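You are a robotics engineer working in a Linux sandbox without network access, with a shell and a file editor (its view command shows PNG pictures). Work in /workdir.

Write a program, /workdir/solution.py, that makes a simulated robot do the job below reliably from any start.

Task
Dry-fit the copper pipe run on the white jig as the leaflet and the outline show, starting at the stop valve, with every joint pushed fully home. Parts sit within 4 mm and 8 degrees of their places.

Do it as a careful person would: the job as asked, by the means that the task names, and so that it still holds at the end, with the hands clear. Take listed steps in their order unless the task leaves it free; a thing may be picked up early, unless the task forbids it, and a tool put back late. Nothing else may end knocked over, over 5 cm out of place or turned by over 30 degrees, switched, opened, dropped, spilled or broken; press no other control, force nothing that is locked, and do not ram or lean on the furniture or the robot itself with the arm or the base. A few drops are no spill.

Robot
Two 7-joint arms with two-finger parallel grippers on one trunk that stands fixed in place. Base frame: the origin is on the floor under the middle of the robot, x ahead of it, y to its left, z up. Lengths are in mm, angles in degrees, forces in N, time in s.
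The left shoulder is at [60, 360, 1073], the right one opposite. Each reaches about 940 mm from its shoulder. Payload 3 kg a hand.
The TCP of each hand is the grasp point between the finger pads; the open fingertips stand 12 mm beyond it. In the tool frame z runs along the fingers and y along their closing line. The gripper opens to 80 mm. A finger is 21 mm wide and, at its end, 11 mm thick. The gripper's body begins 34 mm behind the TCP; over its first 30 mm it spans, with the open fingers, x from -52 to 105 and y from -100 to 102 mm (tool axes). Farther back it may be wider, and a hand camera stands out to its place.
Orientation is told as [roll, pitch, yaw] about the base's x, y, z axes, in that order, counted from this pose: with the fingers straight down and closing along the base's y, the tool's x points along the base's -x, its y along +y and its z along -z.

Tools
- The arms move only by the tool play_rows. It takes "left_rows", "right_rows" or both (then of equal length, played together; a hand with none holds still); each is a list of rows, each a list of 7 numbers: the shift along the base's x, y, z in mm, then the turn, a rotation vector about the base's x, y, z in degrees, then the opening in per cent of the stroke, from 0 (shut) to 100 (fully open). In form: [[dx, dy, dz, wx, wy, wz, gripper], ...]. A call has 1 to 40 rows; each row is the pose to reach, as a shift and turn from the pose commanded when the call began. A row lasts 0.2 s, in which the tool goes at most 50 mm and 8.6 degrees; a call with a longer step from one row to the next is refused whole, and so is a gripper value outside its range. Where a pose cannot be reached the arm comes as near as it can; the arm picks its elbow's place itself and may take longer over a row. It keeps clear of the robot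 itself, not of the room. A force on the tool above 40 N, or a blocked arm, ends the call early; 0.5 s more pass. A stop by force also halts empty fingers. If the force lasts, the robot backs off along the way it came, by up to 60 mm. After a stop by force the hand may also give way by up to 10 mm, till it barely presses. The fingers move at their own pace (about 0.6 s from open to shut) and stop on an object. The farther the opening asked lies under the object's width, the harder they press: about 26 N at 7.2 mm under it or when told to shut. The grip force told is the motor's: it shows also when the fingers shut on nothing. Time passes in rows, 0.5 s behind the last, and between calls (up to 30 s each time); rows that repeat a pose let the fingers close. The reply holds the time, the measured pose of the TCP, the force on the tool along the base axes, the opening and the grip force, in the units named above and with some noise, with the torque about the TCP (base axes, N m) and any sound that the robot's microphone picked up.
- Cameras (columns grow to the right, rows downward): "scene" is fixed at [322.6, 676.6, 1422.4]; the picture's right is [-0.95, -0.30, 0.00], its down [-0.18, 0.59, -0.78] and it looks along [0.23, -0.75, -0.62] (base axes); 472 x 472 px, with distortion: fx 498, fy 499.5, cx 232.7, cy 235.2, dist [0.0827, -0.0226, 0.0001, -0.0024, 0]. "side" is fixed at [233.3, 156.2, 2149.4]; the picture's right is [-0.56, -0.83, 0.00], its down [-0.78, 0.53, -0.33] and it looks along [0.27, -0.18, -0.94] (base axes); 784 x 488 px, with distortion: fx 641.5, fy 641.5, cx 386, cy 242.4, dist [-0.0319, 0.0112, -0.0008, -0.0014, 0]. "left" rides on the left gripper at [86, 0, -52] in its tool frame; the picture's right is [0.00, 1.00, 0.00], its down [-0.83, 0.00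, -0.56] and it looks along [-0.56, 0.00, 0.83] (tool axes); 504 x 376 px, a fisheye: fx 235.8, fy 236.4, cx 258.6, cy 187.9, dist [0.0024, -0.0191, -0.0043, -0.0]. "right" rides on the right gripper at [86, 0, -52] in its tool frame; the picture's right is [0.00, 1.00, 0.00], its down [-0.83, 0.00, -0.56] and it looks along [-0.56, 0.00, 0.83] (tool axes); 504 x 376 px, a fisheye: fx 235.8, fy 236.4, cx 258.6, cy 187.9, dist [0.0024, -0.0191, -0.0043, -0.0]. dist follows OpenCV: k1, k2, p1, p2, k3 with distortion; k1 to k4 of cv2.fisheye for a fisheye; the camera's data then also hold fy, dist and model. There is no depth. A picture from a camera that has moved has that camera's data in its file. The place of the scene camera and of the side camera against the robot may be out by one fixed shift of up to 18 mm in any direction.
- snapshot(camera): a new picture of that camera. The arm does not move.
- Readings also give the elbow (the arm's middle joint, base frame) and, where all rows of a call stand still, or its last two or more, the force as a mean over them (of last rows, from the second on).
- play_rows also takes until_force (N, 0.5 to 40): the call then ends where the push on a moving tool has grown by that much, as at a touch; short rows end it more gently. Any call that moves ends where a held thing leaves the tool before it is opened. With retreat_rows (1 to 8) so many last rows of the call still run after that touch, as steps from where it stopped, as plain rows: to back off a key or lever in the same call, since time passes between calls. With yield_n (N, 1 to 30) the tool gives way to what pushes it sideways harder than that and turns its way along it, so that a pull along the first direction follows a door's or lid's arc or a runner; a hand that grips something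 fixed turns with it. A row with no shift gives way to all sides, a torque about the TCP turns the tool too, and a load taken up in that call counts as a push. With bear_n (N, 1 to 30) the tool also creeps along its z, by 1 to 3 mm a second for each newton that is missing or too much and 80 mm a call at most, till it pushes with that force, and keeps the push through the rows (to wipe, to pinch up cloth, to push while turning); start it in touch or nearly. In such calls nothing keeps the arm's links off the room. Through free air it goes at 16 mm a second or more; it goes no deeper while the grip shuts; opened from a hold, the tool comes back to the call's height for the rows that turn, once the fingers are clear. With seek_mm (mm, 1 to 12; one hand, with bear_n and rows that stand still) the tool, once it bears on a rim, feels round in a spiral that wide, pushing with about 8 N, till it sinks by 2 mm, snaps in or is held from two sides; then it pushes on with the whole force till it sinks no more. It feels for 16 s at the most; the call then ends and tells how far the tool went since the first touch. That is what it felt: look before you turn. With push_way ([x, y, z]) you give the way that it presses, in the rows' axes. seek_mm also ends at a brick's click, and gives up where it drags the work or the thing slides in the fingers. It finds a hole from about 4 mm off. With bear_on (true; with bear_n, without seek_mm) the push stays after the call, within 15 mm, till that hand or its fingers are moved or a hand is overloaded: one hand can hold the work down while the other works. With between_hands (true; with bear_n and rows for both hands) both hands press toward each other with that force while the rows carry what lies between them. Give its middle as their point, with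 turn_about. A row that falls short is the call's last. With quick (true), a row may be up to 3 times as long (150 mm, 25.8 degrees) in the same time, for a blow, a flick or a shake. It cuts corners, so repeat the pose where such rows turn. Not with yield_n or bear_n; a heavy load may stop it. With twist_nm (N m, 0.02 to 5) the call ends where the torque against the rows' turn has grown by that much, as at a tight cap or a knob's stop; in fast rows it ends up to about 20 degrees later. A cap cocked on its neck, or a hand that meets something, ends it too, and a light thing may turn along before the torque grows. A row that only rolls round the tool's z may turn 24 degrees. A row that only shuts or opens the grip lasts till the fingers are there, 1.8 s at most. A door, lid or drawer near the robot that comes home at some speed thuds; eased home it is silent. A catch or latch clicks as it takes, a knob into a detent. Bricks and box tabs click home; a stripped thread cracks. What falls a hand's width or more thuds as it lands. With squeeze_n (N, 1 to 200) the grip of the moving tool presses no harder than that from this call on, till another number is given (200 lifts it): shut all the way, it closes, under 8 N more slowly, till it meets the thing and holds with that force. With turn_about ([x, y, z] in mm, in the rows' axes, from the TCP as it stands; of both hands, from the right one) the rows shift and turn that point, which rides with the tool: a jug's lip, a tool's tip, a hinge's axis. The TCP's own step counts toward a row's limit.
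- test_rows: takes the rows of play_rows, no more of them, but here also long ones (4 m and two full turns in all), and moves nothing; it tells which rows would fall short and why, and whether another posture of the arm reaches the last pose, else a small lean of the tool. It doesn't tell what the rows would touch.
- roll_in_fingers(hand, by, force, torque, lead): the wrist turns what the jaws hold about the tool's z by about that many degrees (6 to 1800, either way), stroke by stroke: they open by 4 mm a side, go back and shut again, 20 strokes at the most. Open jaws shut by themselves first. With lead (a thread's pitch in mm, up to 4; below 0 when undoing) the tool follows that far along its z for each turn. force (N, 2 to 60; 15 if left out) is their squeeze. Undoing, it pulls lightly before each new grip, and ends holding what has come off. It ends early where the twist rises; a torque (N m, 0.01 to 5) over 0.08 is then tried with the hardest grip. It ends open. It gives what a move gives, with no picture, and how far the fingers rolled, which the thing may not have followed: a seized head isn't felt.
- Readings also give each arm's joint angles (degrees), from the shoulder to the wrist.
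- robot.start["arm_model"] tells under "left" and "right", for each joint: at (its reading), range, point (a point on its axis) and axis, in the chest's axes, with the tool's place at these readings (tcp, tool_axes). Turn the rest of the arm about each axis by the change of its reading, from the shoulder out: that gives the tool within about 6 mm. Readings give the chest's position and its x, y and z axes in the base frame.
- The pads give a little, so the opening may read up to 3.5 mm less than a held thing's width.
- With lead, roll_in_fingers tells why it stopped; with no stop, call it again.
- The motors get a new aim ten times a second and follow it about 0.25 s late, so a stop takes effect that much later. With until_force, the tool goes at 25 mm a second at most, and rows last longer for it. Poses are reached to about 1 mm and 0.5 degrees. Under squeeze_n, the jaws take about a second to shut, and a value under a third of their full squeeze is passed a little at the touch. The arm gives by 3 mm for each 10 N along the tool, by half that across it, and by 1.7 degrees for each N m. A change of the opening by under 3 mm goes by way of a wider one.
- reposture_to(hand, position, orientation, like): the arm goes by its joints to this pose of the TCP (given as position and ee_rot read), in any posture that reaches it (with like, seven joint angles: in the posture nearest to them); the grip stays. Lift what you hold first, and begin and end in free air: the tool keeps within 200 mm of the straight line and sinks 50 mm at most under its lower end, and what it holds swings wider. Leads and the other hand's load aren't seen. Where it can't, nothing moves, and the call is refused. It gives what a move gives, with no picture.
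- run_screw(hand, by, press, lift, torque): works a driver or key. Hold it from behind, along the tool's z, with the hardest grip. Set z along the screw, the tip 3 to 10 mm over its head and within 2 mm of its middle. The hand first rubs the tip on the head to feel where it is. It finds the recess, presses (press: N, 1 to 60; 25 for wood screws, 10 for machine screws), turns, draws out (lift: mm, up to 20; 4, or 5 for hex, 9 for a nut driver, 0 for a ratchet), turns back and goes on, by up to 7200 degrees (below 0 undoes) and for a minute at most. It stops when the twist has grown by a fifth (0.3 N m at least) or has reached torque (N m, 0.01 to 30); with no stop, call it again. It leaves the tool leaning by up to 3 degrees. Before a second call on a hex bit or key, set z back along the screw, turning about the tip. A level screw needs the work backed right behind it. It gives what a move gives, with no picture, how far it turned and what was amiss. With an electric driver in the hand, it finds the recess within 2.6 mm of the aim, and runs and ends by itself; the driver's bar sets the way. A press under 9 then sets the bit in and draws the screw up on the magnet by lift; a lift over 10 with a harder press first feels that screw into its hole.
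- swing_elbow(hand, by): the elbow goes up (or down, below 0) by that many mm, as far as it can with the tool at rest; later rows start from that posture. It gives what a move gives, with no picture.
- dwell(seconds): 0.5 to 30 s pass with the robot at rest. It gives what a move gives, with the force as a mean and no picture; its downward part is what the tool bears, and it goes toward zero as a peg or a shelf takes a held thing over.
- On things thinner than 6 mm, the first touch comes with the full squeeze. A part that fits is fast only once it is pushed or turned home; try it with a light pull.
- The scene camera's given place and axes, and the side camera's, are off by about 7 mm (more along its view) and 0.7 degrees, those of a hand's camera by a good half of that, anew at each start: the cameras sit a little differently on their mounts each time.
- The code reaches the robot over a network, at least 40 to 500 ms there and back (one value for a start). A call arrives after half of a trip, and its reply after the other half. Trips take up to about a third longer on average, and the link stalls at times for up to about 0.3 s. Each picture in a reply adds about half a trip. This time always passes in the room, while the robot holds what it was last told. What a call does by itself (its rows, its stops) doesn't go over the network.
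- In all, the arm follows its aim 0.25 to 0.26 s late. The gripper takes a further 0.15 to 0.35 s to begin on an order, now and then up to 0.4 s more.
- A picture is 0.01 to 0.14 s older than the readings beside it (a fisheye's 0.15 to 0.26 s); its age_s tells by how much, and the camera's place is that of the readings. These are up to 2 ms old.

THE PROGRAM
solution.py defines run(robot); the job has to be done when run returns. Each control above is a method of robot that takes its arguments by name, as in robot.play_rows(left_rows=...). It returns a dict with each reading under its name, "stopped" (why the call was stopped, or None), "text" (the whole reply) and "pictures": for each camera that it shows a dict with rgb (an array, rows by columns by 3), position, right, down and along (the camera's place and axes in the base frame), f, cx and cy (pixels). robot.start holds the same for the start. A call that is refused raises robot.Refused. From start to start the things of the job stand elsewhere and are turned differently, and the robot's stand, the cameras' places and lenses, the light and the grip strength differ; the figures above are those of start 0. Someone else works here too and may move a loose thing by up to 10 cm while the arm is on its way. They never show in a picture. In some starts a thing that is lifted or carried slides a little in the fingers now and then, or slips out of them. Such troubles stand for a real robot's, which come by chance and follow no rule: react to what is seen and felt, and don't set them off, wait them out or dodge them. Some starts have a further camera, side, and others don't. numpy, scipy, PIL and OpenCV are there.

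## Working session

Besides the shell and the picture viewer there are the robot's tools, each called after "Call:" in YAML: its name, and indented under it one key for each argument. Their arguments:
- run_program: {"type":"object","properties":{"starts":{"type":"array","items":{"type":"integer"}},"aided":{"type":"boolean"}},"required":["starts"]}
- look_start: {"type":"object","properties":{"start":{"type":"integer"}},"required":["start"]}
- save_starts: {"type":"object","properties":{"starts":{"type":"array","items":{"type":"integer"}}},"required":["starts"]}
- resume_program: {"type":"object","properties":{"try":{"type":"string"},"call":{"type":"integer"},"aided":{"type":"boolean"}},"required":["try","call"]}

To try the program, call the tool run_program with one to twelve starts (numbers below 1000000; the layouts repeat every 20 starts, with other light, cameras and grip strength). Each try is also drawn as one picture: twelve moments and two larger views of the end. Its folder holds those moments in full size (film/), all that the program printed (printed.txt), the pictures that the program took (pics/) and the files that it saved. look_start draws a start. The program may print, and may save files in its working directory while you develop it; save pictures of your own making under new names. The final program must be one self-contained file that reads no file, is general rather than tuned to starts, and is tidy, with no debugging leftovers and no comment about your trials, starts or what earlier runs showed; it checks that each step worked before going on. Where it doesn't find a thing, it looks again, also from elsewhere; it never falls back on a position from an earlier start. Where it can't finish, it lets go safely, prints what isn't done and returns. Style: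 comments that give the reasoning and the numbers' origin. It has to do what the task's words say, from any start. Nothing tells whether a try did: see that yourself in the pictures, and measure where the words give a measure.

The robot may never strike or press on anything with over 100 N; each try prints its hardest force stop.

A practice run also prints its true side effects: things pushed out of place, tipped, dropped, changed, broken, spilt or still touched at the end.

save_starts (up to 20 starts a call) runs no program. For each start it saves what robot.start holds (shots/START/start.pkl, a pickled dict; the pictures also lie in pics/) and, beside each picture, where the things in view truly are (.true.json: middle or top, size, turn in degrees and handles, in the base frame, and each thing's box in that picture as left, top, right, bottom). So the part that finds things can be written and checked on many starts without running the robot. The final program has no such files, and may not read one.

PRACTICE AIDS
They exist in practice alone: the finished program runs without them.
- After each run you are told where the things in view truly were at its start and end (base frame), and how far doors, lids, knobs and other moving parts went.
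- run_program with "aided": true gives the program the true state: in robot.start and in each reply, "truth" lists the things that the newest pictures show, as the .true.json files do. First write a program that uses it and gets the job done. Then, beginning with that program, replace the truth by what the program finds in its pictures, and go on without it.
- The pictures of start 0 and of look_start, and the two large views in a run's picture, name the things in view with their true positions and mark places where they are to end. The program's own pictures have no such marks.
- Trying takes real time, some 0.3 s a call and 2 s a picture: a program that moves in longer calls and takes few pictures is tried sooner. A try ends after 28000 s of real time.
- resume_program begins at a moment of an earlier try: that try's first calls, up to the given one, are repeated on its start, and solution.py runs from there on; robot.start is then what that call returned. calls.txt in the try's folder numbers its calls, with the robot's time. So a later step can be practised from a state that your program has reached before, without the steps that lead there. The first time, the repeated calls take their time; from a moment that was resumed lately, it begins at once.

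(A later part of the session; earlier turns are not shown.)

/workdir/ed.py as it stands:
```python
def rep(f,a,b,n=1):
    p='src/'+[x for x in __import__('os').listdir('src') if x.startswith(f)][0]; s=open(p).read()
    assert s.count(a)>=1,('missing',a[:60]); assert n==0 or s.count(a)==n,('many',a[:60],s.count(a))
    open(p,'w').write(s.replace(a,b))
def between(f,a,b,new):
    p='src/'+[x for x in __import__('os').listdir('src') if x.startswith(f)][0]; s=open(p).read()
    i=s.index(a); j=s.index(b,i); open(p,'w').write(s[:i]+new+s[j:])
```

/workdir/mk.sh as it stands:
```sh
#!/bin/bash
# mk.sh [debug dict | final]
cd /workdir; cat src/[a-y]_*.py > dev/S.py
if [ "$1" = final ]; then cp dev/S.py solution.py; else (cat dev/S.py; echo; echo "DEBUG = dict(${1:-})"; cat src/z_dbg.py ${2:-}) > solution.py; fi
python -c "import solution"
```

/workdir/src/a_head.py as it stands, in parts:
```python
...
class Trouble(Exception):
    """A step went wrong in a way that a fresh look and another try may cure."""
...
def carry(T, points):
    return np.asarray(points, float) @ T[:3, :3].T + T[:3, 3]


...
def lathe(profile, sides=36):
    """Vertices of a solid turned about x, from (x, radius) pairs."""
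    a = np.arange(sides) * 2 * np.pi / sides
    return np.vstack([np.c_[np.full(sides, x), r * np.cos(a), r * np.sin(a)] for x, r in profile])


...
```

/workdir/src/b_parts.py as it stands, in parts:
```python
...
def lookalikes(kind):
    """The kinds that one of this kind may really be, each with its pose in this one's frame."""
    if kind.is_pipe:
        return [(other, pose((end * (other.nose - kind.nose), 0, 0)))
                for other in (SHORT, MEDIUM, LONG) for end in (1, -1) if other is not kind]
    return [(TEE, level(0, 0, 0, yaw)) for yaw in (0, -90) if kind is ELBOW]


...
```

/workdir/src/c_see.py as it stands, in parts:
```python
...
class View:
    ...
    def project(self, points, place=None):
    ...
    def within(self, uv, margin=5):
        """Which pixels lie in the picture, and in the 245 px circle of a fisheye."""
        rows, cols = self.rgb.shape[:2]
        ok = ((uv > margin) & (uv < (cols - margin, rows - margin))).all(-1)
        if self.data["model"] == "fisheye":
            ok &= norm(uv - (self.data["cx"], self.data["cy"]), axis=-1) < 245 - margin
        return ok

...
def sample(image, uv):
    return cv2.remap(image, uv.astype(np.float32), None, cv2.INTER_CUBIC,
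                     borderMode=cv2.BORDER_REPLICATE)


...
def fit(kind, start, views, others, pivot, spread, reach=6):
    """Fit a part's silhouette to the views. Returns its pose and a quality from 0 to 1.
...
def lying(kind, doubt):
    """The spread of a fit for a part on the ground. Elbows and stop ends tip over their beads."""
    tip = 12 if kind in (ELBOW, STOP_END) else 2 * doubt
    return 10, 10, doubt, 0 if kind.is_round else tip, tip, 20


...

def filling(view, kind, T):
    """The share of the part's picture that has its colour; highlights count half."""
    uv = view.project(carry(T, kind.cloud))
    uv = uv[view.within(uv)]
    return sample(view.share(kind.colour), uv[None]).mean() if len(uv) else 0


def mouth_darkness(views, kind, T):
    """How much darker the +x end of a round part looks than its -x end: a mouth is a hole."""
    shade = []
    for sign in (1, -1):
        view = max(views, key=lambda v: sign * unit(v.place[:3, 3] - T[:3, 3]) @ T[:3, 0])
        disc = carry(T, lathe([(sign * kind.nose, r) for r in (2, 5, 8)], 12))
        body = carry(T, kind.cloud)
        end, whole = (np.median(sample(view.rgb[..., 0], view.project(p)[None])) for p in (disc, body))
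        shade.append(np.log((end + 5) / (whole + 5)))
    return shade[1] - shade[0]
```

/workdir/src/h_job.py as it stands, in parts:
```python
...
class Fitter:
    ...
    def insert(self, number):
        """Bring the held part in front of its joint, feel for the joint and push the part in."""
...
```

```bash
cd /workdir && sed -n 1,380p src/h_job.py
```

```text
# ------------------------------------------------------------------ feeling for a joint

class Aim:
    """What is believed about where a joint's middle is, across the way of pushing and upward.

    The pictures and the grasp give it to about 0.5 mm, now and then to 1.3 mm. A joint takes
    an end that is within 0.7 mm, so an end that meets the rim rules out a disc of that size.
    """
    places = np.array(list(itertools.product(np.arange(-3, 3.1, .25), repeat=2)))
    catches = np.exp(-2 * norm(places[:, None] - places, axis=2) ** 2)

    def __init__(self, doubt=.5):
        off = norm(self.places - (0, -.2), axis=1) / doubt  # too low is harmless: the jig holds it up
        self.belief = np.exp(-.5 * off ** 2) + .04 * np.exp(-.5 * (off / 2.6) ** 2)

    def best(self):
        return self.places[(self.catches @ self.belief).argmax()]

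    def rule_out(self, aimed, met):
        self.belief *= np.clip((norm(self.places - met, axis=1) - .45) / .4, .05, 1)
        self.belief *= np.clip(norm(self.places - aimed, axis=1) / .6, .5, 1)

    def loosen(self):
        """After new pictures, what was felt before counts only half."""
        self.belief **= .5


# ------------------------------------------------------------------ the job

CARRY = 62      # the TCP's height over the jig on the way: the load just clears the other parts
RELAY = (-90, -113)     # the middle of the jig's largest free area, which both arms reach
TABLE_HEIGHT = 740      # only a first guess: the calibration measures the jig's height
# Views of the outline: target x and y, the hand's yaw, pitch and roll, distance. Turns show how
# a camera sits sideways, leans how far back it sits, targets far apart how the jig is turned.
CALIBRATION = [(-30, -100, 0, 20, 0, 260), (0, -210, 0, 0, 0, 190), (-50, -215, -45, 25, 0, 175),
               (-20, -110, -75, 15, 0, 200), (60, -110, 0, 20, 20, 175), (-70, -10, 0, 20, -20, 175),
               (20, 0, 45, 10, 0, 190), (-40, -30, 100, 20, 0, 200), (-40, -200, 90, 10, 0, 190)]
# Rise, roll and pitch of a part that has come to lie on a rail, a saddle or another part.
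TIPPED = [(5, 0, 0), (14, 0, 0), *((rise, *turn) for rise, a in ((4, 10), (10, 22))
                                   for turn in ((a, 0), (-a, 0), (0, a), (0, -a)))]
# Pushing on a branch shoves the line that it comes from sideways, by the 3 mm of play in the
# saddles. So these pipes are set straight again before these steps, and at the end.
STRAIGHTEN = {10: [4], 12: [4], 14: [10, 6], "end": [6, 4]}


class Fitter:
    def __init__(self, robot):
        self.robot = robot
        self.arms = [Arm(robot, side) for side in ("right", "left")]
        self.arm = None         # the one at work; the other one waits aside
        self.site = None
        self.held = None        # the part in the hand
        self.grasp = None       # the tool's pose in that part's frame
        self.width = 0          # that part's width between the pads
        self.seated = set()     # the steps that were seen to be done
        self.focus = None       # where the part in question was last seen

    # ---- getting about

    def turning_place(self, point):
        """A place near the point where the hand has room, and reach, to turn and lean any way."""
        out = (self.site.inland(point) - self.arm.shoulder) * (1, 1, 0)
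        return self.site.inland(self.site.inland(point) - unit(out) * max(0, norm(out) - 660))

    def travel(self, T):
        """To T by way of the carrying height; large turns are made where there is room."""
        arm, site = self.arm, self.site
        start, floor = arm.aim, site.jig[2, 3] + CARRY
        a, b = (np.r_[S[:2, 3], max(S[2, 3], floor)] for S in (start, T))
        turn = wrap(tool_yaw(T) - tool_yaw(start))
        # of the two ways round, take the one that stays within the last joint's range
        needed = (arm.wrist(T)[1] - arm.wrist(start)[1]
                  + heading(b - arm.shoulder) - heading(a - arm.shoulder))
        turn += 360 * round((needed - turn) / 360)
        stations = [(b, T, turn)]
        if abs(turn) > 12 or norm(b - a) > 130:
            # a load stays level on the way; an empty hand turns upright
            first, last = (S if self.held else tool_pose(a, tool_yaw(S)) for S in (start, T))
            stations = [(self.turning_place(a), first, 0), (self.turning_place(b), last, turn), (b, T, 0)]
        try:
            if a[2] - start[2, 3] > 2:
                arm.move(shifted(start, a - start[:3, 3]), still=0)
            for point, axes, spin in stations:
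                station = shifted(axes, point - axes[:3, 3])
                if norm(point - arm.aim[:3, 3]) > 2 or norm(turn_between(arm.aim, station)) > 1:
                    arm.sweep(station, spin)
            if b[2] - T[2, 3] > 2:
                arm.move(T)
        except Trouble:
            site.misses.append((T, 70))
            raise

    def park(self):
        """Bring the arm at work back in front of its shoulder, high over the table's edge."""
        if self.arm:
            arm, top = self.arm, self.site.jig[2, 3]
            self.travel(tool_pose((*self.turning_place(arm.aim[:3, 3])[:2], top + 200)))
            # the left arm has no wall on its side and can stand farther out
            front = arm.shoulder + (330, 0, 0)
            x, y, _ = front + (0, 200, 0) if arm.outward > 0 else self.site.inland(front)
            arm.sweep(tool_pose((x, y, top + 280)))
            self.arm = None

    def use(self, arm):
        if arm is not self.arm:
            self.park()
            self.arm, here = arm, arm.aim[:3, 3]
            arm.sweep(shifted(arm.aim, self.site.inland(here + (60, 0, 0)) - here))

    def viewpoint(self, arm, points, way, distance):
        """Cost and tool pose for a picture of all the points, from about the direction way."""
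        site, target = self.site, (points.min(0) + points.max(0)) / 2
        obstacles, options = site.obstacles(), []
        inward = unit((site.inland(arm.shoulder + (400, 0, 0)) - target) * (1, 1, 0))
        if self.held:   # the hand must lean aside for the camera to see past its load
            rolls, load = (0, 25, -25), unit(carry(inv(self.grasp @ CAMERA), self.held.kind.cloud))
        else:
            rolls, load = (0,), -UP[None]
        for give in (0, .2, .4, .7, 1):
            eye = target + distance * unit(way + give * inward)
            for yaw, pitch, roll in itertools.product(range(-180, 180, 30), (0, 15, 30, -15), rolls):
                T = tool_pose(eye, yaw, pitch, roll) @ inv(CAMERA)
                rays = unit((points - eye) @ T[:3, :3])
                # the picture is free from 11 degrees behind the camera to 52 toward the fingers
                ahead = np.degrees(np.arctan2(-rays[:, 0], rays[:, 2]))
                if (-11 < ahead.min() and ahead.max() < 52 and abs(rays[:, 1]).max() < .76
                        and (rays @ load.T).max() < .997 and T[2, 3] > site.jig[2, 3] + CARRY - 5):
                    options.append((plus(site.cost(arm, T, [self.width if self.held else 80], obstacles), 8 * give,
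                                         (abs(pitch) + abs(roll)) / 40,
                                         abs(wrap(yaw - tool_yaw(arm.aim))) / 60), T))
            if give and cheapest(options):
                return cheapest(options)

    def look_at(self, points, way, distance):
        """A picture of the points, by the arm at work unless the other is much better placed."""
        options = [(found[0] + 4 * (arm is not self.arm), arm, found[1])
                   for arm in ([self.arm] if self.held else self.arms)
                   if (found := self.viewpoint(arm, points, way, distance))]
        if not options:
            raise Trouble("no camera gets a view of the place")
        _, arm, T = cheapest(options)
        self.use(arm)
        if not self.held:
            arm.opening = 80    # the fingers leave the picture on the way
        self.travel(T)
        return arm.look(self.site.kit())

    def look_over(self, spot, way=UP):
        """Take stock of the loose parts round that spot."""
        spot = np.r_[spot[:2], self.site.jig[2, 3]]
        ring = spot + 130 * np.array([(1, 0, 0), (-1, 0, 0), (0, 1, 0), (0, -1, 0)])
        self.take_stock(self.look_at(ring, way, 290), spot)

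    # ---- surveying

    def survey_jig(self):
        """Find the jig, and calibrate both hand cameras on its outline."""
        height = TABLE_HEIGHT + TABLE_TO_JIG
        score, jig = max((find_jig(View(data), height) for data in self.robot.start["pictures"].values()),
                         key=lambda found: found[0])
        for arm, y in itertools.product(self.arms, (200, 380)):
            if score < .25:     # look again from over the middle of the table
                start = arm.aim
                arm.sweep(tool_pose((480, arm.shoulder[1] - arm.outward * y, height + 320)))
                score, jig = find_jig(arm.look(), height)
                arm.sweep(start)
        if score < .25:
            raise Lost("the jig isn't in sight")
        self.site, self.arm = Site(jig), self.arms[1]
        shots, colours = [], ([], [])
        for k, arm in enumerate(self.arms):
            self.use(arm)
            for x, y, yaw, pitch, roll, distance in CALIBRATION:
                T = tool_pose(carry(self.site.jig, (x, y, 0)), -arm.outward * yaw, pitch, roll)
                T = T @ pose(-distance * LOOKS_ALONG) @ inv(CAMERA)
                for _ in range(5):
                    if arm.strain(T) is None:
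                        T = shifted(T, 30 * unit((arm.shoulder - T[:3, 3]) * (1, 1, .3)))
                if arm.strain(T) is None:
                    continue
                self.travel(T)
                view = arm.look()
                if not shots and (closer := find_jig(view, height))[0] > .25:
                    self.site = Site(closer[1])
                if found := locate(view, self.site.jig):
                    shots.append((k, view.reported, *found))
                    colour, seen = view.plan(view.data["rgb"], self.site.jig @ pose((*RELAY, 0)), 50, 4)
                    colours[k].append(colour[seen].astype(float))
            if len(colours[k]) < 4:
                raise Trouble("the outline doesn't match the pictures")
        jig, mounts = calibrate(self.site.jig, shots)
        self.site = Site(jig)
        for arm, mount, colour in zip(self.arms, mounts, map(np.vstack, colours)):
            colour = colour[(colour.max(1) < 250) & (colour.min(1) > 60)]
            arm.mount, arm.white = mount, np.median(colour / colour[:, 1:2], 0)

    def survey_table(self):
        """Find the kit board with its parts, the wall at the table's end and the leaflet."""
        site = self.site
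        table = site.jig @ pose((0, 0, -TABLE_TO_JIG))
        self.use(self.arms[0])
        target, leaflet = carry(table, (-20, PLATE[0][1], 0)), []
        for height in (330, 290):   # first from the jig's end, then from over the board
            self.travel(tool_pose(site.inland(target + (-40, 0, height)), 0, 12) @ inv(CAMERA))
            view = self.arm.look()
            board, size, wall = find_board(view, table)
            leaflet = leaflet or find_leaflet(view, table)
            target, site.walls = board[:3, 3], [wall, *leaflet]
        site.boards[1:] = [(board, -size / 2, size / 2)]
        view.board = site.kit()
        view.maps.clear()
        self.take_stock(view, target)
        for part in site.loose:
            if part.kind.is_round:
                site.add_rails(part)

    def take_stock(self, view, centre, half=200):
        """Replace what is known of the loose parts round centre by what the view shows."""
        site = self.site
        frame = level(*centre[:2], site.jig[2, 3] + AXIS)
        shown = [p for p in site.loose if abs(p.middle() - centre)[:2].max() < half - 40
                 and view.within(view.project(p.points())).all()]
        site.loose = [p for p in site.loose if p not in shown]
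        known = [*site.placed.values(), *site.loose]
        hidden = site.valve + [piece for p in known for piece in p.pieces()]
        missing = Counter(step.kind for step in STEPS.values()) - Counter(p.kind for p in known)

        def rate(part):
            for _ in range(2):
                part.T, quality = fit(part.kind, part.T, [view], hidden, part.T, lying(part.kind, .5), 5)
            doubts = sum(g.kind is part.kind and norm(g.middle() - part.middle()) < 20 for g in site.ghosts)
            return quality * filling(view, part.kind, part.T) ** .5 - .08 * doubts

        # Most parts lie where they were, and an earlier close look is better than this one.
        found = []
        for part in shown:
            again = Part(part.kind, part.T)
            quality = rate(again)
            if abs(again.points() - part.points()).max() < 4:
                found.append((quality + .12, part))
        for kind, count in missing.items():
            for x, y, yaw in candidates(view, kind, frame, half, hidden, count + 4):
                # follow the line of sight to the height at which it would lie there
                point, eye = carry(frame, (x, y, 0)), view.place[:3, 3]
                point += (point - eye) * (site.ground(point) + kind.rest - point[2]) / (point - eye)[2]
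                for extra in (0, 90, 180, 270) if kind.is_small else (0,):
                    part = Part(kind, site.lay(kind, point[:2], yaw + extra))
                    found.append((rate(part), part))
        # Best first, with a bonus for size: an elbow's shape is also found within a tee.
        taken = []
        for quality, part in sorted(found, key=lambda f: -f[0] - len(f[1].kind.cloud) ** .5 / 200):
            core = carry(part.T, part.kind.cloud[::7] * .7 + part.kind.middle * .3)
            if quality > .4 and missing[part.kind] and all(
                    norm(core[:, None] - other, axis=2).min() > 4 for other in taken):
                missing[part.kind] -= 1
                taken.append(core)
                site.loose.append(part)

    def search(self, kind):
        """Look over the table till a loose part of that kind is known."""
        site = self.site
        spots = [site.boards[1][0][:3, 3]]
        spots += [carry(site.jig, (x, y, 0)) for x, y in
                  ((-20, -150), (0, 80), (60, -330), (-80, -560), (90, -560), (-200, -200), (0, 300))]
        for way, spot in itertools.product((UP, unit(UP + (0, .5, 0))), spots):
            if any(p.kind is kind for p in site.loose):
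                return
            with suppress(Trouble):     # some spots are out of reach
                self.look_over(spot, way)
        raise Lost(f"no {kind.name} is to be seen")

    def measure(self, part):
        """Two close pictures from opposite sides give a loose part's full pose."""
        kind, site = part.kind, self.site
        side = unit(part.T[:3, 0] * (1, 1, 0))      # so that one of them looks into the mouth
        if kind.is_pipe:
            side = np.cross(UP, side)
        if side @ ((self.arm.tool @ CAMERA)[:3, 3] - part.middle()) < 0:
            side = -side
        points, others = part.points(1.2), site.others(part)
        views = [self.look_at(points, unit(UP + sign * .55 * side), 160) for sign in (1, -1)]

        def merit(found):   # the outline of a small round part is much the same end for end
            mouth = mouth_darkness(views, kind, found[0]) if kind.is_small else 0
            return found[1] + np.clip(.3 * mouth, -.2, .2)

        def flat(T, yaw=0):
            return site.lay(kind, T[:2, 3], heading(T[:3, 0]) + yaw)

        starts = [flat(part.T, yaw) for yaw in (range(0, 360, 45) if kind.is_small else (0, -7, 7))]
        T, quality = max((fit(kind, S, views, others, S, (10, 10, 2, .1, .1, 20), 7) for S in starts),
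                         key=merit)
        # A part counts as tipped, or as lying on something, only if that fits clearly better.
        starts = [T] + [shifted(T, rise * UP) @ pose(turn=(roll, pitch, 0))
                        for rise, roll, pitch in TIPPED if quality < .65 and not (roll and kind.is_round)]
        tipped, better = max((fit(kind, S, views, others, S, lying(kind, 3), 5) for S in starts),
                             key=lambda found: found[1])
        if better > quality + .08 or abs(flat(T)[2, 3] - T[2, 3]) > 3:
            T, quality = tipped, better
        else:
            T, _ = fit(kind, flat(T), views, others, flat(T), (3, 3, .1, .1, .1, 5), 2)
        note("measured", quality, better)
        # From afar, a gleam can hide a pipe's end or a tee's third socket.
        for other, move in lookalikes(kind):
            S, better = fit(other, T @ move, views, others, T, lying(other, 1), 4)
            if better > max(quality, .5):
                part.kind, part.T, quality = other, S, better
        if part.kind is not kind:
            raise Trouble(f"what looked like a {kind.name} is a {part.kind.name}")
        if quality < .5:
            site.ghosts.append(Part(kind, part.T))
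            raise Trouble(f"the {kind.name} isn't where it was")
        part.T = T

    # ---- handling

    def plan(self, part, number):
        """Arm, grasp, tool pose at the part, and where to lay it down if it needs a new grip."""
        site, kind = self.site, part.kind
        obstacles = site.obstacles(but=part)
        every = sorted(grasps(kind), key=lambda g: g.cost)
        joining = {}

        def direct(T, enough=0):
            """The best way to take the part from T straight to its joint."""
            best = None
            for (k, grasp), arm in itertools.product(enumerate(every), self.arms):
                if best and (grasp.cost > best[0] or best[0] < enough):
                    break
                take = None if grasp.covers else stance(site, arm, kind, T, grasp, obstacles)
                if take and (k, arm) not in joining:
                    joining[k, arm] = approach(site, arm, number, grasp.tool, grasp.width, obstacles)
                if take and joining[k, arm]:
                    cost = grasp.cost + take[0] + joining[k, arm][0] + .5 * (arm is not self.arm)
                    if not best or cost < best[0]:
                        best = cost, arm, grasp, take[1]
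            return best

        best = direct(part.T)
        if best and (best[0] < 7 or part.relays):
            return *best[1:], None
        takes = sorted(((grasp.cost + take[0], arm, grasp, take[1]) for grasp in every for arm in self.arms
                        if (take := stance(site, arm, kind, part.T, grasp, obstacles))), key=lambda t: t[0])
        options = []
        for spot in self.free_spots(part):
            for cost, arm, grasp, tool in takes[:12]:
                if leave := stance(site, arm, kind, spot, grasp, obstacles):
                    if onward := direct(spot, enough=3):
                        options.append((.3 * (cost + leave[0]) + onward[0], arm, grasp, tool, leave[1]))
                    break
        relay = cheapest(options)
        if best and (not relay or best[0] < relay[0] + 3):
            return *best[1:], None
        if not relay:
            raise Trouble(f"no grip takes the {kind.name} to its place")
        return relay[1:]

    def free_spots(self, part):
        """Poses on the jig's free area in which the part could be laid down."""
        for shift in ((0, 0), (0, 45), (0, -45)):
            xy = carry(self.site.jig, (*np.add(RELAY, shift), 0))[:2]
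            if all(norm(p.middle()[:2] - xy) > p.kind.nose + part.kind.nose + 15
                   for p in self.site.loose if p is not part):
                return [self.site.lay(part.kind, xy, yaw) for yaw in range(0, 360, 45)]
        return []

    def grip(self, tool, width, name):
        """Bring the fingers down round something that wide, and shut them on it."""
        arm = self.arm
        arm.opening = min(width + SPARE, 80)
        arm.settle(tool @ pose((0, 0, -30)), within=.6, tries=2)
        blocked = arm.feel(tool[:3, 2] * 29, 7, pace=3)
        if not blocked:
            arm.settle(tool, within=.5, tries=2)
            arm.shut()
        # the pads give by up to 3.5 mm
        if blocked or not -4.5 < arm.width - width < 2.5:
            self.site.misses.append((tool, 2))
            found = "met something beside" if blocked else f"shut to {arm.width:.0f} mm on"
            arm.release(width + SPARE)
```

```bash
cd /workdir && sed -n 380,740p src/h_job.py
```

```text
            arm.release(width + SPARE)
            raise Trouble(f"the fingers {found} the {name}")

    def pick(self, part, number, arm, grasp, tool):
        kind, site = part.kind, self.site
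        self.use(arm)
        arm.opening = 80
        self.travel(tool @ pose((0, 0, -55)))
        # a last look: it may have been moved in the meantime
        T, quality = fit(kind, part.T, [arm.look(site.kit())], site.others(part), part.T, (3, 3, .1, .1, .1, 3), 4)
        shift = T[:3, 3] - part.T[:3, 3]
        if quality < .45 or norm(shift) > 3:
            raise Trouble(f"the {kind.name} isn't where it was")
        self.grip(shifted(tool, shift / 2), grasp.width, kind.name)
        site.loose.remove(part)
        self.held, self.grasp, self.width = part, inv(part.T) @ tool, grasp.width
        off, way = part.T[:3, 3] - site.goal(number)[:3, 3], site.way(number)
        if norm(off) < kind.depth + 4:      # left from an earlier try, it may be in the joint
            arm.feel(-way * (kind.depth + 5 + off @ way), 12)
        arm.move(shifted(arm.aim, 20 * UP), pace=8, still=0)

    def holding(self):
        """Whether there is still something between the pads."""
        return self.held is not None and self.arm.width > self.width - 6

    def check_hold(self, near):
        """See how the part sits in the fingers, close to that pose but against a plain ground."""
        arm, part, site = self.arm, self.held, self.site
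        kind, obstacles = part.kind, site.obstacles()
        tree = cKDTree(obstacles[:, :3])

        def clutter(T):
            eye, cloud = (T @ CAMERA)[:3, 3], carry(T @ inv(self.grasp), kind.cloud[::5])
            behind = eye + (cloud - eye) * np.arange(1.2, 3, .04)[:, None, None]
            return (tree.query(behind, distance_upper_bound=6)[0] < 6).any(0).mean()

        places = [shifted(near, (x, y, 10)) for x, y in itertools.product((0, -35, 35, -65), (0, -35, 35))]
        place = cheapest((plus(site.cost(arm, T, [self.width], obstacles + (0, 0, 0, 3)), 8 * clutter(T),
                               norm(T[:3, 3] - near[:3, 3]) / 80), T) for T in places)
        self.travel(place[1] if place else near)
        view = arm.look()
        if not self.holding():
            raise Trouble(f"the {kind.name} has left the fingers")
        part.T = arm.tool @ inv(self.grasp)
        others, rolls = site.others(part), not kind.is_round
        # The pads fix it across the fingers; it can slide and swing between them.
        starts = [arm.tool @ pose((0, 0, slide), (0, swing, 0)) @ inv(self.grasp)
                  for slide, swing in ((0, 0), (0, -9), (0, 9), (7, 0))]
        spread = 4, .4, 4, 3 * rolls, 6, .5 if kind.is_pipe else 3
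        fits = [fit(kind, T, [view], others, arm.tool, spread, 6) for T in starts]
        T, quality = max(fits, key=lambda f: f[1] + .05 * (f is fits[0]))
        # Only a shift across the line of sight is seen well enough to tell a slip by.
        before, after = (carry(S, kind.cloud) - view.place[:3, 3] for S in (part.T, T))
        moved = norm(np.cross(unit(before), after), axis=1).max()
        note("hold", quality, moved, inv(arm.tool) @ T @ self.grasp)
        if quality < .45:
            raise Trouble(f"the {kind.name} doesn't sit in the fingers as it was taken")
        close, fair = fit(kind, part.T, [view], others, arm.tool, (.7, .4, .4, .5 * rolls, .5, .5), 2)
        slid = moved > 2.5 and quality > fair + .08
        note("fair", fair)
        if slid:
            print(f"The {kind.name} has slid by {moved:.0f} mm in the fingers.")
        T = fit(kind, T, [view], others, arm.tool, spread, 2)[0] if slid else close
        note("tight", inv(arm.tool) @ T @ self.grasp)
        self.grasp = inv(T) @ arm.tool
        return slid

    def let_go(self, number=None):
        """Open the hand; number is the step whose joint the part is in."""
        part, self.held, arm = self.held, None, self.arm
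        part.T = arm.tool @ inv(self.grasp)
        self.focus = part.middle()
        if number:
            self.site.placed[number] = part
            arm.open_to(self.width + 7)
            arm.move(shifted(arm.aim, -1.5 * self.site.way(number)), still=0)   # off the saddle
        else:
            self.site.loose.append(part)
        arm.release(self.width + 7)

    def lay_down(self, tool):
        """Lower the held part at that tool pose till it touches, and let go."""
        arm, part = self.arm, self.held
        self.travel(shifted(tool, 35 * UP))
        if not self.holding():
            raise Trouble(f"the {part.kind.name} has left the fingers")
        if not arm.feel(-25 * UP, 4, pace=3) and not arm.feel(-16 * UP, 3, pace=.8):
            raise Trouble(f"the {part.kind.name} found no ground")
        self.let_go()
        part.relays += 1

    def put_aside(self):
        """Empty the hand, onto the jig's free area."""
        if self.holding():
            site, part = self.site, self.held
            grasp, obstacles = Grasp(self.grasp, self.width, 0, False), site.obstacles()
            places = [stance(site, self.arm, part.kind, T, grasp, obstacles) for T in self.free_spots(part)]
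            if any(places):
                return self.lay_down(cheapest(filter(None, places))[1])
            # It has swung too far in the fingers to be laid flat: set it down as it hangs.
            tool = tool_pose(carry(site.jig, (*RELAY, AXIS + 5)), tool_yaw(self.arm.aim))
            self.lay_down(tool)
        self.held = None

    # ---- joining

    def insert(self, number):
        """Bring the held part in front of its joint, feel for the joint and push the part in."""
        site, part, aim = self.site, self.held, Aim()
        for tries in (3, 5, 7):
            if self.check_hold(shifted(self.entry(number), 35 * UP)):
                aim = Aim(doubt=.9)
            if self.enter(number, aim, tries):
                return self.let_go(number)
            self.arm.move(shifted(self.arm.aim, 35 * UP), pace=10, still=0)
            if STEPS[number].joins in site.placed:      # pushes on its rim may have shifted it
                self.inspect(STEPS[number].joins)
            aim.loosen()
        raise Trouble(f"the {part.kind.name} didn't find its joint")

    def entry(self, number):
        """The tool pose with the held part just short of its joint."""
        site, kind = self.site, self.held.kind
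        found = approach(site, self.arm, number, self.grasp, self.width, site.obstacles(), slack=1.5)
        if not found:
            raise Trouble(f"as it sits in the fingers, the {kind.name} can't be brought home")
        return shifted(found[1], -site.way(number) * (kind.depth + START_GAP))

    def enter(self, number, aim, tries):
        """Try that many places for the joint, and push home at the first that takes the end."""
        arm, kind, site = self.arm, self.held.kind, self.site
        start, way = self.entry(number), site.way(number)
        axes = np.array([way, np.cross(UP, way), UP])
        nose = carry(inv(start), site.goal(number)[:3, 3] + way * (kind.nose - kind.depth - START_GAP))
        arm.move(shifted(start, 40 * UP), still=0)
        arm.settle(shifted(start, 18 * UP), nose, .5)
        if arm.feel(-17.5 * UP, 5, pace=1.5):
            early = arm.tool[2, 3] - start[2, 3]
            note("touched", early)
            if early > 3:
                return False
            start = shifted(start, (early + .5) * UP)   # saddle and jig are a sure measure of height

        def progress():     # along the way, across it and upward, from where the ends meet
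            return axes @ (carry(arm.tool, nose) - carry(start, nose)) - (START_GAP, 0, 0)

        def push(depth, force):
            """Push on to that depth, easing off sideways at each stop, as long as that gains ground."""
            reached = max(progress()[0], 0)
            while arm.feel(way * (depth - progress()[0]), force) and progress()[0] > reached + .7:
                reached = progress()[0]
                arm.play([arm.aim])
                sideways = (axes @ (arm.force - rest))[1:] @ axes[1:]
                note("  stop", progress(), axes @ (arm.force - rest))
                if norm(sideways) > 2:      # the arm gives by 0.15 to 0.3 mm for each N
                    arm.play([shifted(arm.aim, .15 * sideways)], still=0)

        for _ in range(tries):
            place = aim.best()
            arm.settle(shifted(start, place @ axes[1:]), nose, .3, 2)
            if not self.holding():
                raise Trouble(f"the {kind.name} has left the fingers")
            rest = arm.force
            with suppress(Trouble):     # however a push ends, what counts is how far it got
                push(7, 5)
                if progress()[0] > 5:   # more than the run's play can give
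                    push(kind.depth + 4, 8)
            if progress()[0] > 5:
                note("in", progress())
                arm.relax(way)
                return True
            note("blocked", progress(), place)
            aim.rule_out(place, progress()[1:])
            arm.move(shifted(arm.aim, -way * (progress()[0] + START_GAP)), still=0)
        return False

    def inspect(self, number):
        """Look at a placed part and the fitting before it. Returns how far it stands from home.

        Once both ends of a pipe are in, only the distance of the fittings tells of its joints.
        """
        site, part, way = self.site, self.site.placed[number], self.site.way(number)
        before = next((n for n in upstream(number) if not STEPS[n].kind.is_pipe), None)
        pair = [site.placed[n] for n in (before, number) if n]
        view = self.look_at(np.vstack([p.points() for p in pair]), UP, 185)
        view.hand += [carry(self.arm.tool @ inv(self.grasp), p) for p in self.held.kind.pieces] if self.held else []
        spread, drawn = (5, 5, .3, .5, .5, 3), site.drawn(number)
        for other in pair[:-1]:
            T, quality = fit(other.kind, other.T, [view], site.others(other), other.T, spread, 4)
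            if quality < .4:
                raise Trouble(f"the {other.kind.name} isn't seen in its place")
            other.T = T
        home = shifted(drawn, way * (site.astray(before, drawn[:3, 3]) @ way))
        fits = [fit(part.kind, T, [view], site.others(part), T, spread, 4)
                for T in (shifted(home, -way * back) for back in (0, 6, 13))]
        T, quality = max(fits, key=lambda f: f[1] + .05 * (f is fits[0]))
        off = home[:3, 3] - T[:3, 3]
        gap = off @ way
        note("seen", number, quality, "gap", gap, inv(site.jig) @ pose(T[:3, 3] - drawn[:3, 3] + site.jig[:3, 3]) @ pose(turn=turn_between(drawn, T)))
        if (quality < .4 or not -4.5 < gap < part.kind.depth - 1 or norm(off - gap * way) > 6
                or norm(turn_between(drawn, T)) > 10):
            self.give_up(number)
            raise Trouble(f"the {part.kind.name} isn't in its joint")
        part.T = T
        return gap

    def give_up(self, number):
        """Count a placed part as loose again, unless others hang on it."""
        site = self.site
        if not any(STEPS[n].joins == number for n in site.placed):
            self.seated.discard(number)
            site.loose.append(site.placed.pop(number))
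            self.focus = site.loose[-1].middle()

    def adjust(self, number, push=0):
        """Grip a placed part, which brings it back onto the outline, and push it on by up to so far."""
        site, part, way = self.site, self.site.placed[number], self.site.way(number)
        kind, obstacles, drawn = part.kind, site.obstacles(but=part), site.drawn(number)
        T = shifted(drawn, way * (site.astray(number, drawn[:3, 3]) @ way))
        ahead = way * np.clip((drawn - T)[:3, 3] @ way, 0, push)
        # between its sockets, a pipe can be gripped anywhere
        more = [Grip(x, 0, 90, 22) for x in np.arange(31 - kind.nose, kind.nose - 30, 3) if kind.is_pipe]
        best = None
        for grasp, arm in itertools.product(sorted(grasps(kind, more), key=lambda g: g.cost), self.arms):
            if best and best[0] < grasp.cost + 1.5:
                break
            if not grasp.covers and (take := stance(site, arm, kind, T, grasp, obstacles, slack=.8)):
                cost = plus(grasp.cost, take[0], 3 * (arm is not self.arm),
                            abs(wrap(tool_yaw(take[1]) - tool_yaw(arm.aim))) / 180,
                            site.cost(arm, shifted(take[1], ahead), [grasp.width], obstacles, .8))
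                best = cheapest([best or [None], (cost, arm, grasp.width, take[1])])
        if not best:
            raise Trouble(f"the fingers don't get round the {kind.name}")
        _, arm, width, tool = best
        self.use(arm)
        arm.opening = width + SPARE
        self.travel(tool @ pose((0, 0, -45)))
        self.grip(tool, width, kind.name)
        if push:
            arm.feel(way * push, 10)
            arm.relax(way)
        part.T = shifted(T, way * ((arm.tool - tool)[:3, 3] @ way))
        arm.release(width + 7)

    # ---- the sequence

    def fit_part(self, number):
        """Bring one part from wherever it lies into its joint."""
        kind, site = STEPS[number].kind, self.site
        for _ in range(4):      # more than one round only if it is laid down for a new grip
            self.search(kind)
            part = min((p for p in site.loose if p.kind is kind),
                       key=lambda p: norm(p.middle() - carry(site.jig, (*RELAY, 0))))
            self.focus = part.middle()
            self.measure(part)
            arm, grasp, tool, relay = self.plan(part, number)
            self.pick(part, number, arm, grasp, tool)
            if relay is None:
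                return self.insert(number)
            self.lay_down(relay)
        raise Trouble(f"no grip takes the {kind.name} to its place")

    def seat(self, number):
        """Push till the joint looks shut, or nearly so and a push gains nothing more."""
        gap = self.inspect(number)
        for _ in range(3):
            if gap < 1:
                return
            self.adjust(number, gap + 3)
            before, gap = gap, self.inspect(number)
            if before - .4 < gap < 2:
                return
        if gap > 4:     # a smaller gap is left to the pushes of later steps and the last check
            self.give_up(number)
            raise Trouble(f"the {STEPS[number].kind.name} won't go home")

    def do_step(self, number, again):
        """One step of the leaflet; again says that an earlier try at it went wrong."""
        site, joins = self.site, STEPS[number].joins
        if again:
            self.put_aside()
            self.look_over(self.focus)
        if number not in site.placed:
            for pipe in STRAIGHTEN.get(number, []):
                with suppress(Trouble):     # it only helps: the joint is looked for where it is
                    self.adjust(pipe)
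            if joins in site.placed and (again or number in STRAIGHTEN or joins != number - 1):
                if self.inspect(joins) > 3:
                    self.seat(line_end(joins) if line_end(joins) in site.placed else joins)
            self.fit_part(number)
        self.seat(number)

    def assemble(self):
        """Always work on the first step that isn't known to be done."""
        troubles, again = Counter(), False
        while waiting := [n for n in STEPS if n not in self.seated]:
            number = waiting[0]
            try:
                self.do_step(number, again)
                self.seated.add(number)
                again = False
            except Trouble as trouble:
                print(f"Step {number}: {trouble}.")
                troubles[number] += 1
                again = True
                if troubles[number] > 9:
                    raise

    def finish(self):
        """Later pushes can ease earlier joints and shift the run: check it all, and mend it.

        A line is pushed only a little farther than its gaps add up to, or it would shove the
        line that it comes from aside again.
        """
        site, fittings = self.site, [n for n, step in STEPS.items() if not step.kind.is_pipe]
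        jobs, gaps = dict.fromkeys(STRAIGHTEN["end"], 0), dict.fromkeys(fittings, np.inf)
        for _ in range(7):
            for number, push in jobs.items():
                with suppress(Trouble):     # the look that follows tells what is left to do
                    self.adjust(number, push)
            jobs, slack = {}, Counter()
            for n in fittings:
                with suppress(Trouble):
                    gaps[n] = np.inf
                    gaps[n] = self.inspect(n) if n in site.placed else np.inf
                if gaps[n] == np.inf:
                    continue
                if abs(site.astray(n, site.drawn(n)[:3, 3]) @ np.cross(UP, site.way(n))) > 1.8:
                    jobs[next(p for p in upstream(n) if STEPS[p].kind.is_pipe)] = 0
                if gaps[n] > .8:
                    slack[line_end(n)] += gaps[n]
            jobs.update({end: gap + 1.2 for end, gap in slack.items() if end in site.placed})
            if not jobs and max(gaps.values()) < np.inf:
                break
        self.seated -= {n for n in fittings if gaps[n] > 2 or norm(site.astray(n, site.drawn(n)[:3, 3])) > 4}

    def run(self):
        try:
            self.survey_jig()
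            self.survey_table()
            self.assemble()
            self.finish()
        except (Trouble, Lost) as trouble:
            print(f"Stopped: {trouble}.")
            with suppress(Trouble):
                self.put_aside()
        with suppress(Trouble):
            self.park()
        missing = [f"{n} ({step.kind.name})" for n, step in STEPS.items() if n not in self.seated]
        print("Not done: step " + ", ".join(missing) if missing else "The run is fitted and checked.")


def run(robot):
    Fitter(robot).run()
```

```bash
cd /workdir && cat dev/t1.py dev/t2.py dev/dbg.py; ls runs; nproc
```

```text
import sys;sys.path.insert(0,'dev')
import S,re,json,time; from dbg import *
S.note=lambda *a:None
def truth(k):
    out={}
    for f in glob.glob(f'shots/{k%20}/**/*.true.json',recursive=True):
        d=json.load(open(f)); d=[v for v in d.values() if isinstance(v,list) and v and isinstance(v[0],dict)][0] if isinstance(d,dict) else d
        for t in d:
            if 'centre' in t: out[t['name']+str(t['centre'])]=t
    return list(out.values())
def site_of(run):
    V,L=load(S,run); t=open(f'runs/{run}/trace.txt').read()
    i=int(re.search(r"take_stock \S+ \d+ v (\d+)",t).group(1)); v=V[i]
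    jig=[e for e in L if e['who']=='cal'][0]['r'][0]; f=S.Fitter.__new__(S.Fitter); f.site=site=S.Site(jig); table=jig@S.pose((0,0,-12))
    board,size,wall=S.find_board(v,table); site.walls=[wall,*(S.find_leaflet(V[i-1],table) or S.find_leaflet(v,table))]; site.boards[1:]=[(board,-size/2,size/2)]
    v.board=site.kit(); v.maps.clear()
    return f,v,V,L
if __name__=='__main__':
  for run in sys.argv[1:]:
    f,v,V,L=site_of(run); t0=time.time(); f.take_stock(v,f.site.boards[1][0][:3,3]); tr=truth(int(run.split('start')[1])); bad=[]; errs=[]
    for p in f.site.loose:
        key=p.kind.name.split()[0] if p.kind.is_pipe else p.kind.name.split()[-1]
        t=min((t for t in tr if key in t['name'].split()),key=lambda t:np.linalg.norm(t['centre']-p.middle()))
        e=np.linalg.norm(t['centre']-p.middle()); a=abs((S.heading(p.T[:3,0])-t['yaw']+45)%90-45); errs.append(e)
        if e>3.5 or (a>4 and not p.kind.is_small): bad.append((p.kind.name,round(e),round(a)))
    print(run,len(f.site.loose),'med',round(np.median(errs),1),bad,round(time.time()-t0),'s')
from t1 import *
ims=[]
for run in sys.argv[1:]:
    f,v,V,L=site_of(run); f.take_stock(v,f.site.boards[1][0][:3,3]); k=2
    im=cv2.resize(v.data['rgb'][:260,90:430],None,fx=k,fy=k,interpolation=cv2.INTER_CUBIC); m=cv2.resize(np.repeat((v.share('copper')[:260,90:430]*255).astype(np.uint8)[...,None],3,2),None,fx=k,fy=k)
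    for p in f.site.loose:
        for uv in (S.outline(v,p.pieces(),[])[1]-(90,0)+.25)*k: cv2.circle(m,tuple(np.int32(uv).tolist()),1,(255,0,0),-1)
    ims.append(np.vstack([im,m])); print(run,(v.data['rgb'][100,200]/v.rgb[100,200]).round(2),np.median(v.data['rgb'][60:110,130:330].reshape(-1,3),0),v.place[:3,3].round())
sheet(ims,2)
import numpy as np, cv2
from PIL import Image
def overlay(S,view,kind,T,others=(),size=300,extra=True):
    pts,uv,n=S.outline(view,[S.carry(T,p) for p in kind.pieces],others)
    al=view.project(S.carry(T,kind.cloud)); lo,hi=al.min(0),al.max(0); c=(lo+hi)/2; h=max(hi-lo)/2*1.15+8; k=size/2/h
    M=np.array([[k,0,size/2-k*c[0]],[0,k,size/2-k*c[1]]])
    im=cv2.warpAffine(np.ascontiguousarray(view.data['rgb']),M,(size,size),flags=cv2.INTER_CUBIC)
    for p in uv@M[:,:2].T+M[:,2]: cv2.circle(im,(int(p[0]*16),int(p[1]*16)),10,(0,255,255),-1,cv2.LINE_AA,4)
    if not extra: return im
    m=cv2.warpAffine(view.share(kind.colour),M,(size,size))
    return np.vstack([im,np.repeat((m*255).astype(np.uint8)[...,None],3,2)])
def sheet(ims,n,path='v/a.png'):
    ims=list(ims)+[np.zeros_like(ims[0])]*(-len(ims)%n)
    Image.fromarray(np.vstack([np.hstack(ims[i:i+n]) for i in range(0,len(ims),n)])).save(path)
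def show(S,T):
    from scipy.spatial.transform import Rotation
    return np.r_[T[:3,3],Rotation.from_matrix(T[:3,:3]).as_euler('xyz',degrees=True)].round(2).tolist()
import pickle,glob
def load(S,n):
    d=sorted(glob.glob(f'runs/{n}*'))[-1]; V,L=pickle.load(open(d+'/log.pkl','rb'))
    class Lazy(dict):
        def __missing__(s,i): s[i]=S.View(*V[i][0],**V[i][1]); return s[i]
    return Lazy(),L
def kinds(S): return {k.name:k for k in (S.SHORT,S.MEDIUM,S.LONG,S.TEE,S.ELBOW,S.STOP_END,S.ADAPTOR,S.CAP)}
002_start1
003_start0
004_start0
005_start10
006_start10
007_start10
008_start10
009_start10
010_start0
011_start4
012_start4
013_start4
014_start0
014_start4
015_start4
016_start0
016_start19
016_start3
016_start4
017_start19
018_start0
019_start0
020_start4
021_start0
021_start18
021_start19
021_start3
021_start4
021_start8
022_start3
023_start3
2
```

```bash
cd /workdir/dev && time python t2.py 021_start3 016_start3
```

```text
Traceback (most recent call last):
  File "/workdir/dev/t2.py", line 4, in <module>
    f,v,V,L=site_of(run); f.take_stock(v,f.site.boards[1][0][:3,3]); k=2
            ~~~~~~~^^^^^
  File "/workdir/dev/t1.py", line 12, in site_of
    V,L=load(S,run); t=open(f'runs/{run}/trace.txt').read()
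        ~~~~^^^^^^^
  File "/workdir/dev/dbg.py", line 20, in load
    d=sorted(glob.glob(f'runs/{n}*'))[-1]; V,L=pickle.load(open(d+'/log.pkl','rb'))
      ~~~~~~~~~~~~~~~~~~~~~~~~~~~~~~~^^^^
IndexError: list index out of range

real	0m0.640s
user	0m0.789s
sys	0m0.056s
```

```bash
cd /workdir && time python dev/t2.py 021_start3 016_start3
```

```text
021_start3 [1.08 1.   0.84] [207. 146.  85.] [ 509. -470. 1050.]
016_start3 [1.07 1.   0.86] [166. 115.  66.] [ 505. -466. 1048.]
real	0m20.972s
user	0m20.736s
sys	0m0.445s
```

View /workdir/v/a.png

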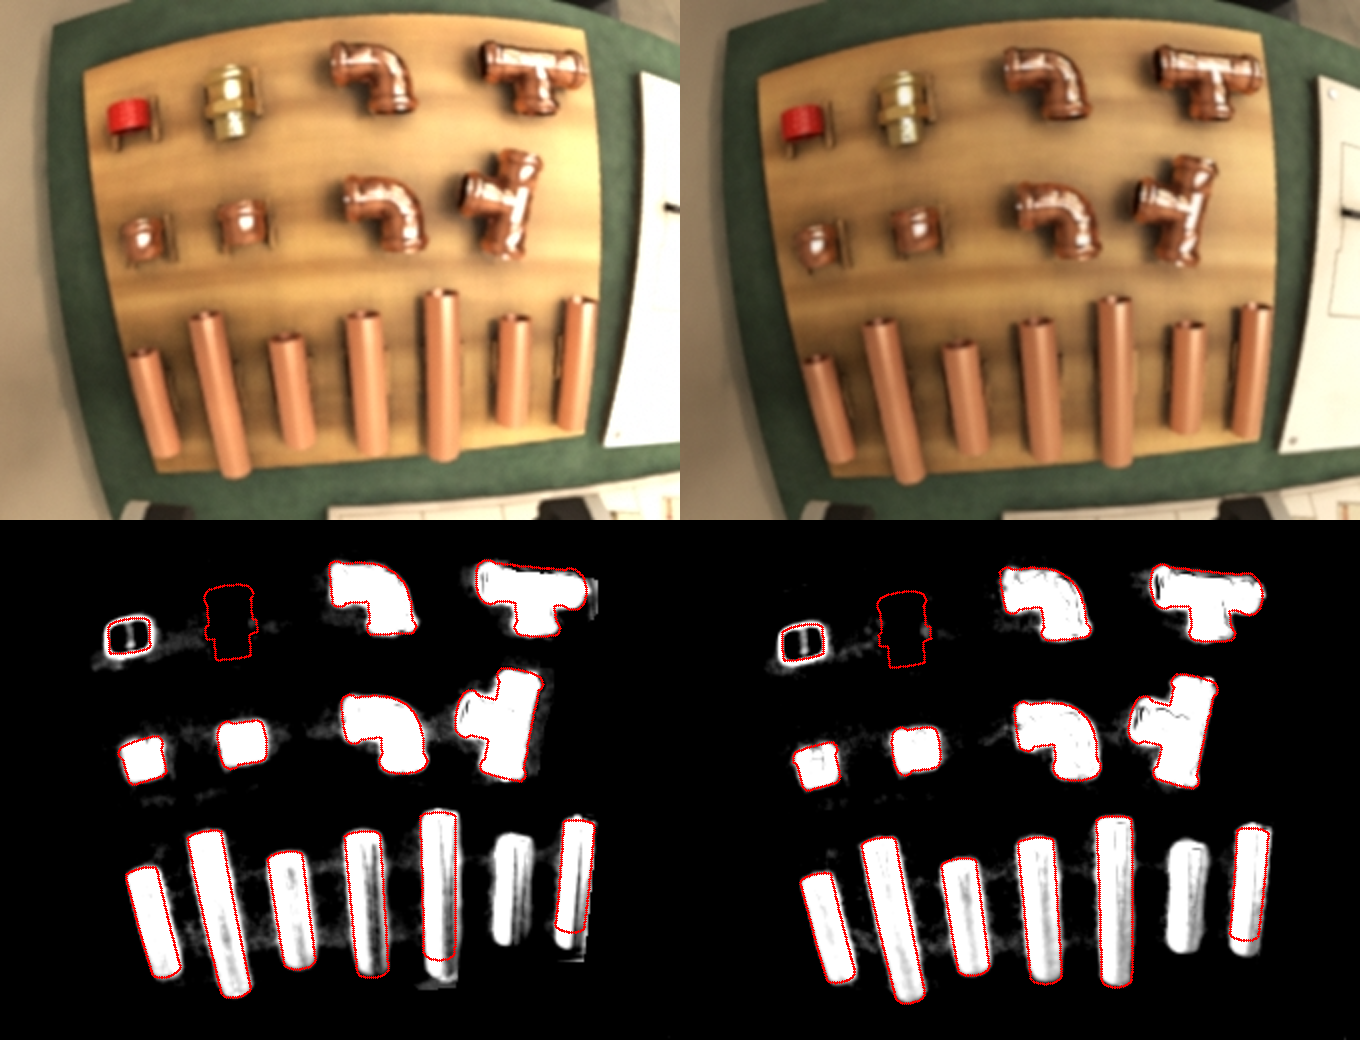

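```bash
cd /workdir && cat ed.py && cat > /tmp/e.py <<'EOF'
import sys; sys.path.insert(0,'/workdir')
from ed import *
between('c_', 'def filling(', 'def mouth_darkness', '''def filling(view, kind, T):
    """From 0 to 1, how well the part's colour fills its picture.

    The sides of a pipe fit a pipe of any length, so there the colour must also stop at both ends.
    """
    def share(points):
        uv = view.project(carry(T, points))
        uv = uv[view.within(uv)]
        return sample(view.share(kind.colour), uv[None]).mean() if len(uv) else 0

    if not kind.is_pipe:
        return max(0, share(kind.cloud))
    ends = [share(lathe([(end * (kind.nose - 8), 6)])) - share(lathe([(end * (kind.nose + 9), 6)]))
            for end in (1, -1)]
    return max(0, share(kind.cloud) + max(0, min(ends))) / 2


''')
rep('h_', '''            S, better = fit(other, T @ move, views, others, T, lying(other, 1), 4)
            if better > max(quality, .5):
                part.kind, part.T, quality = other, S, better
''', '''            S, better = fit(other, T @ move, views, others, T, lying(other, 1), 4)
            if better > .5 and (better * sum(filling(v, other, S) for v in views)
                                > quality * sum(filling(v, part.kind, T) for v in views)):
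                part.kind, part.T, quality = other, S, better
''')
EOF
python /tmp/e.py; grep -n "for other, move in lookalikes" -A 16 src/h_job.py
```

```text
def rep(f,a,b,n=1):
    p='src/'+[x for x in __import__('os').listdir('src') if x.startswith(f)][0]; s=open(p).read()
    assert s.count(a)>=1,('missing',a[:60]); assert n==0 or s.count(a)==n,('many',a[:60],s.count(a))
    open(p,'w').write(s.replace(a,b))
def between(f,a,b,new):
    p='src/'+[x for x in __import__('os').listdir('src') if x.startswith(f)][0]; s=open(p).read()
    i=s.index(a); j=s.index(b,i); open(p,'w').write(s[:i]+new+s[j:])
304:        for other, move in lookalikes(kind):
305-            S, better = fit(other, T @ move, views, others, T, lying(other, 1), 4)
306-            if better > .5 and (better * sum(filling(v, other, S) for v in views)
307-                                > quality * sum(filling(v, part.kind, T) for v in views)):
308-                part.kind, part.T, quality = other, S, better
309-        if part.kind is not kind:
310-            raise Trouble(f"what looked like a {kind.name} is a {part.kind.name}")
311-        if quality < .5:
312-            site.ghosts.append(Part(kind, part.T))
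313-            raise Trouble(f"the {kind.name} isn't where it was")
314-        part.T = T
315-
316-    # ---- handling
317-
318-    def plan(self, part, number):
319-        """Arm, grasp, tool pose at the part, and where to lay it down if it needs a new grip."""
320-        site, kind = self.site, part.kind
```

```bash
cd /workdir && cat > /tmp/e.py <<'EOF'
import sys; sys.path.insert(0,'/workdir')
from ed import *
between('h_', '        for other, move in lookalikes(kind):', '        if quality < .5:\n            site.ghosts', '''        rivals = [(other, *fit(other, T @ move, views, others, T, lying(other, 1), 4))
                  for other, move in lookalikes(kind)]
        other, S, better = max([(kind, T, quality), *rivals],
                               key=lambda r: r[2] * sum(filling(view, *r[:2]) for view in views))
        if other is not kind and better > .5:
            part.kind, part.T = other, S
            raise Trouble(f"what looked like a {kind.name} is a {other.name}")
''')
EOF
python /tmp/e.py; ./mk.sh; (python dev/t1.py 021_start3 021_start4 021_start8 021_start18 021_start19 & python dev/t1.py 021_start0 016_start0 016_start3 016_start4 016_start19; wait)
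```

```text
021_start3 15 med 1.4 [('short pipe', 10, 0), ('long pipe', 4, 0)] 9 s
021_start4 15 med 1.1 [] 10 s
021_start8 15 med 1.1 [('elbow', 5, 0)] 10 s
021_start18 15 med 1.2 [] 11 s
021_start19 15 med 1.5 [('elbow', 5, 1)] 12 sTraceback (most recent call last):
  File "/workdir/dev/t1.py", line 20, in <module>
    f,v,V,L=site_of(run); t0=time.time(); f.take_stock(v,f.site.boards[1][0][:3,3]); tr=truth(int(run.split('start')[1])); bad=[]; errs=[]
            ~~~~~~~^^^^^
  File "/workdir/dev/t1.py", line 13, in site_of
    i=int(re.search(r"take_stock \S+ \d+ v (\d+)",t).group(1)); v=V[i]
          ^^^^^^^^^^^^^^^^^^^^^^^^^^^^^^^^^^^^^^^^^^^^^^^^
AttributeError: 'NoneType' object has no attribute 'group'
```

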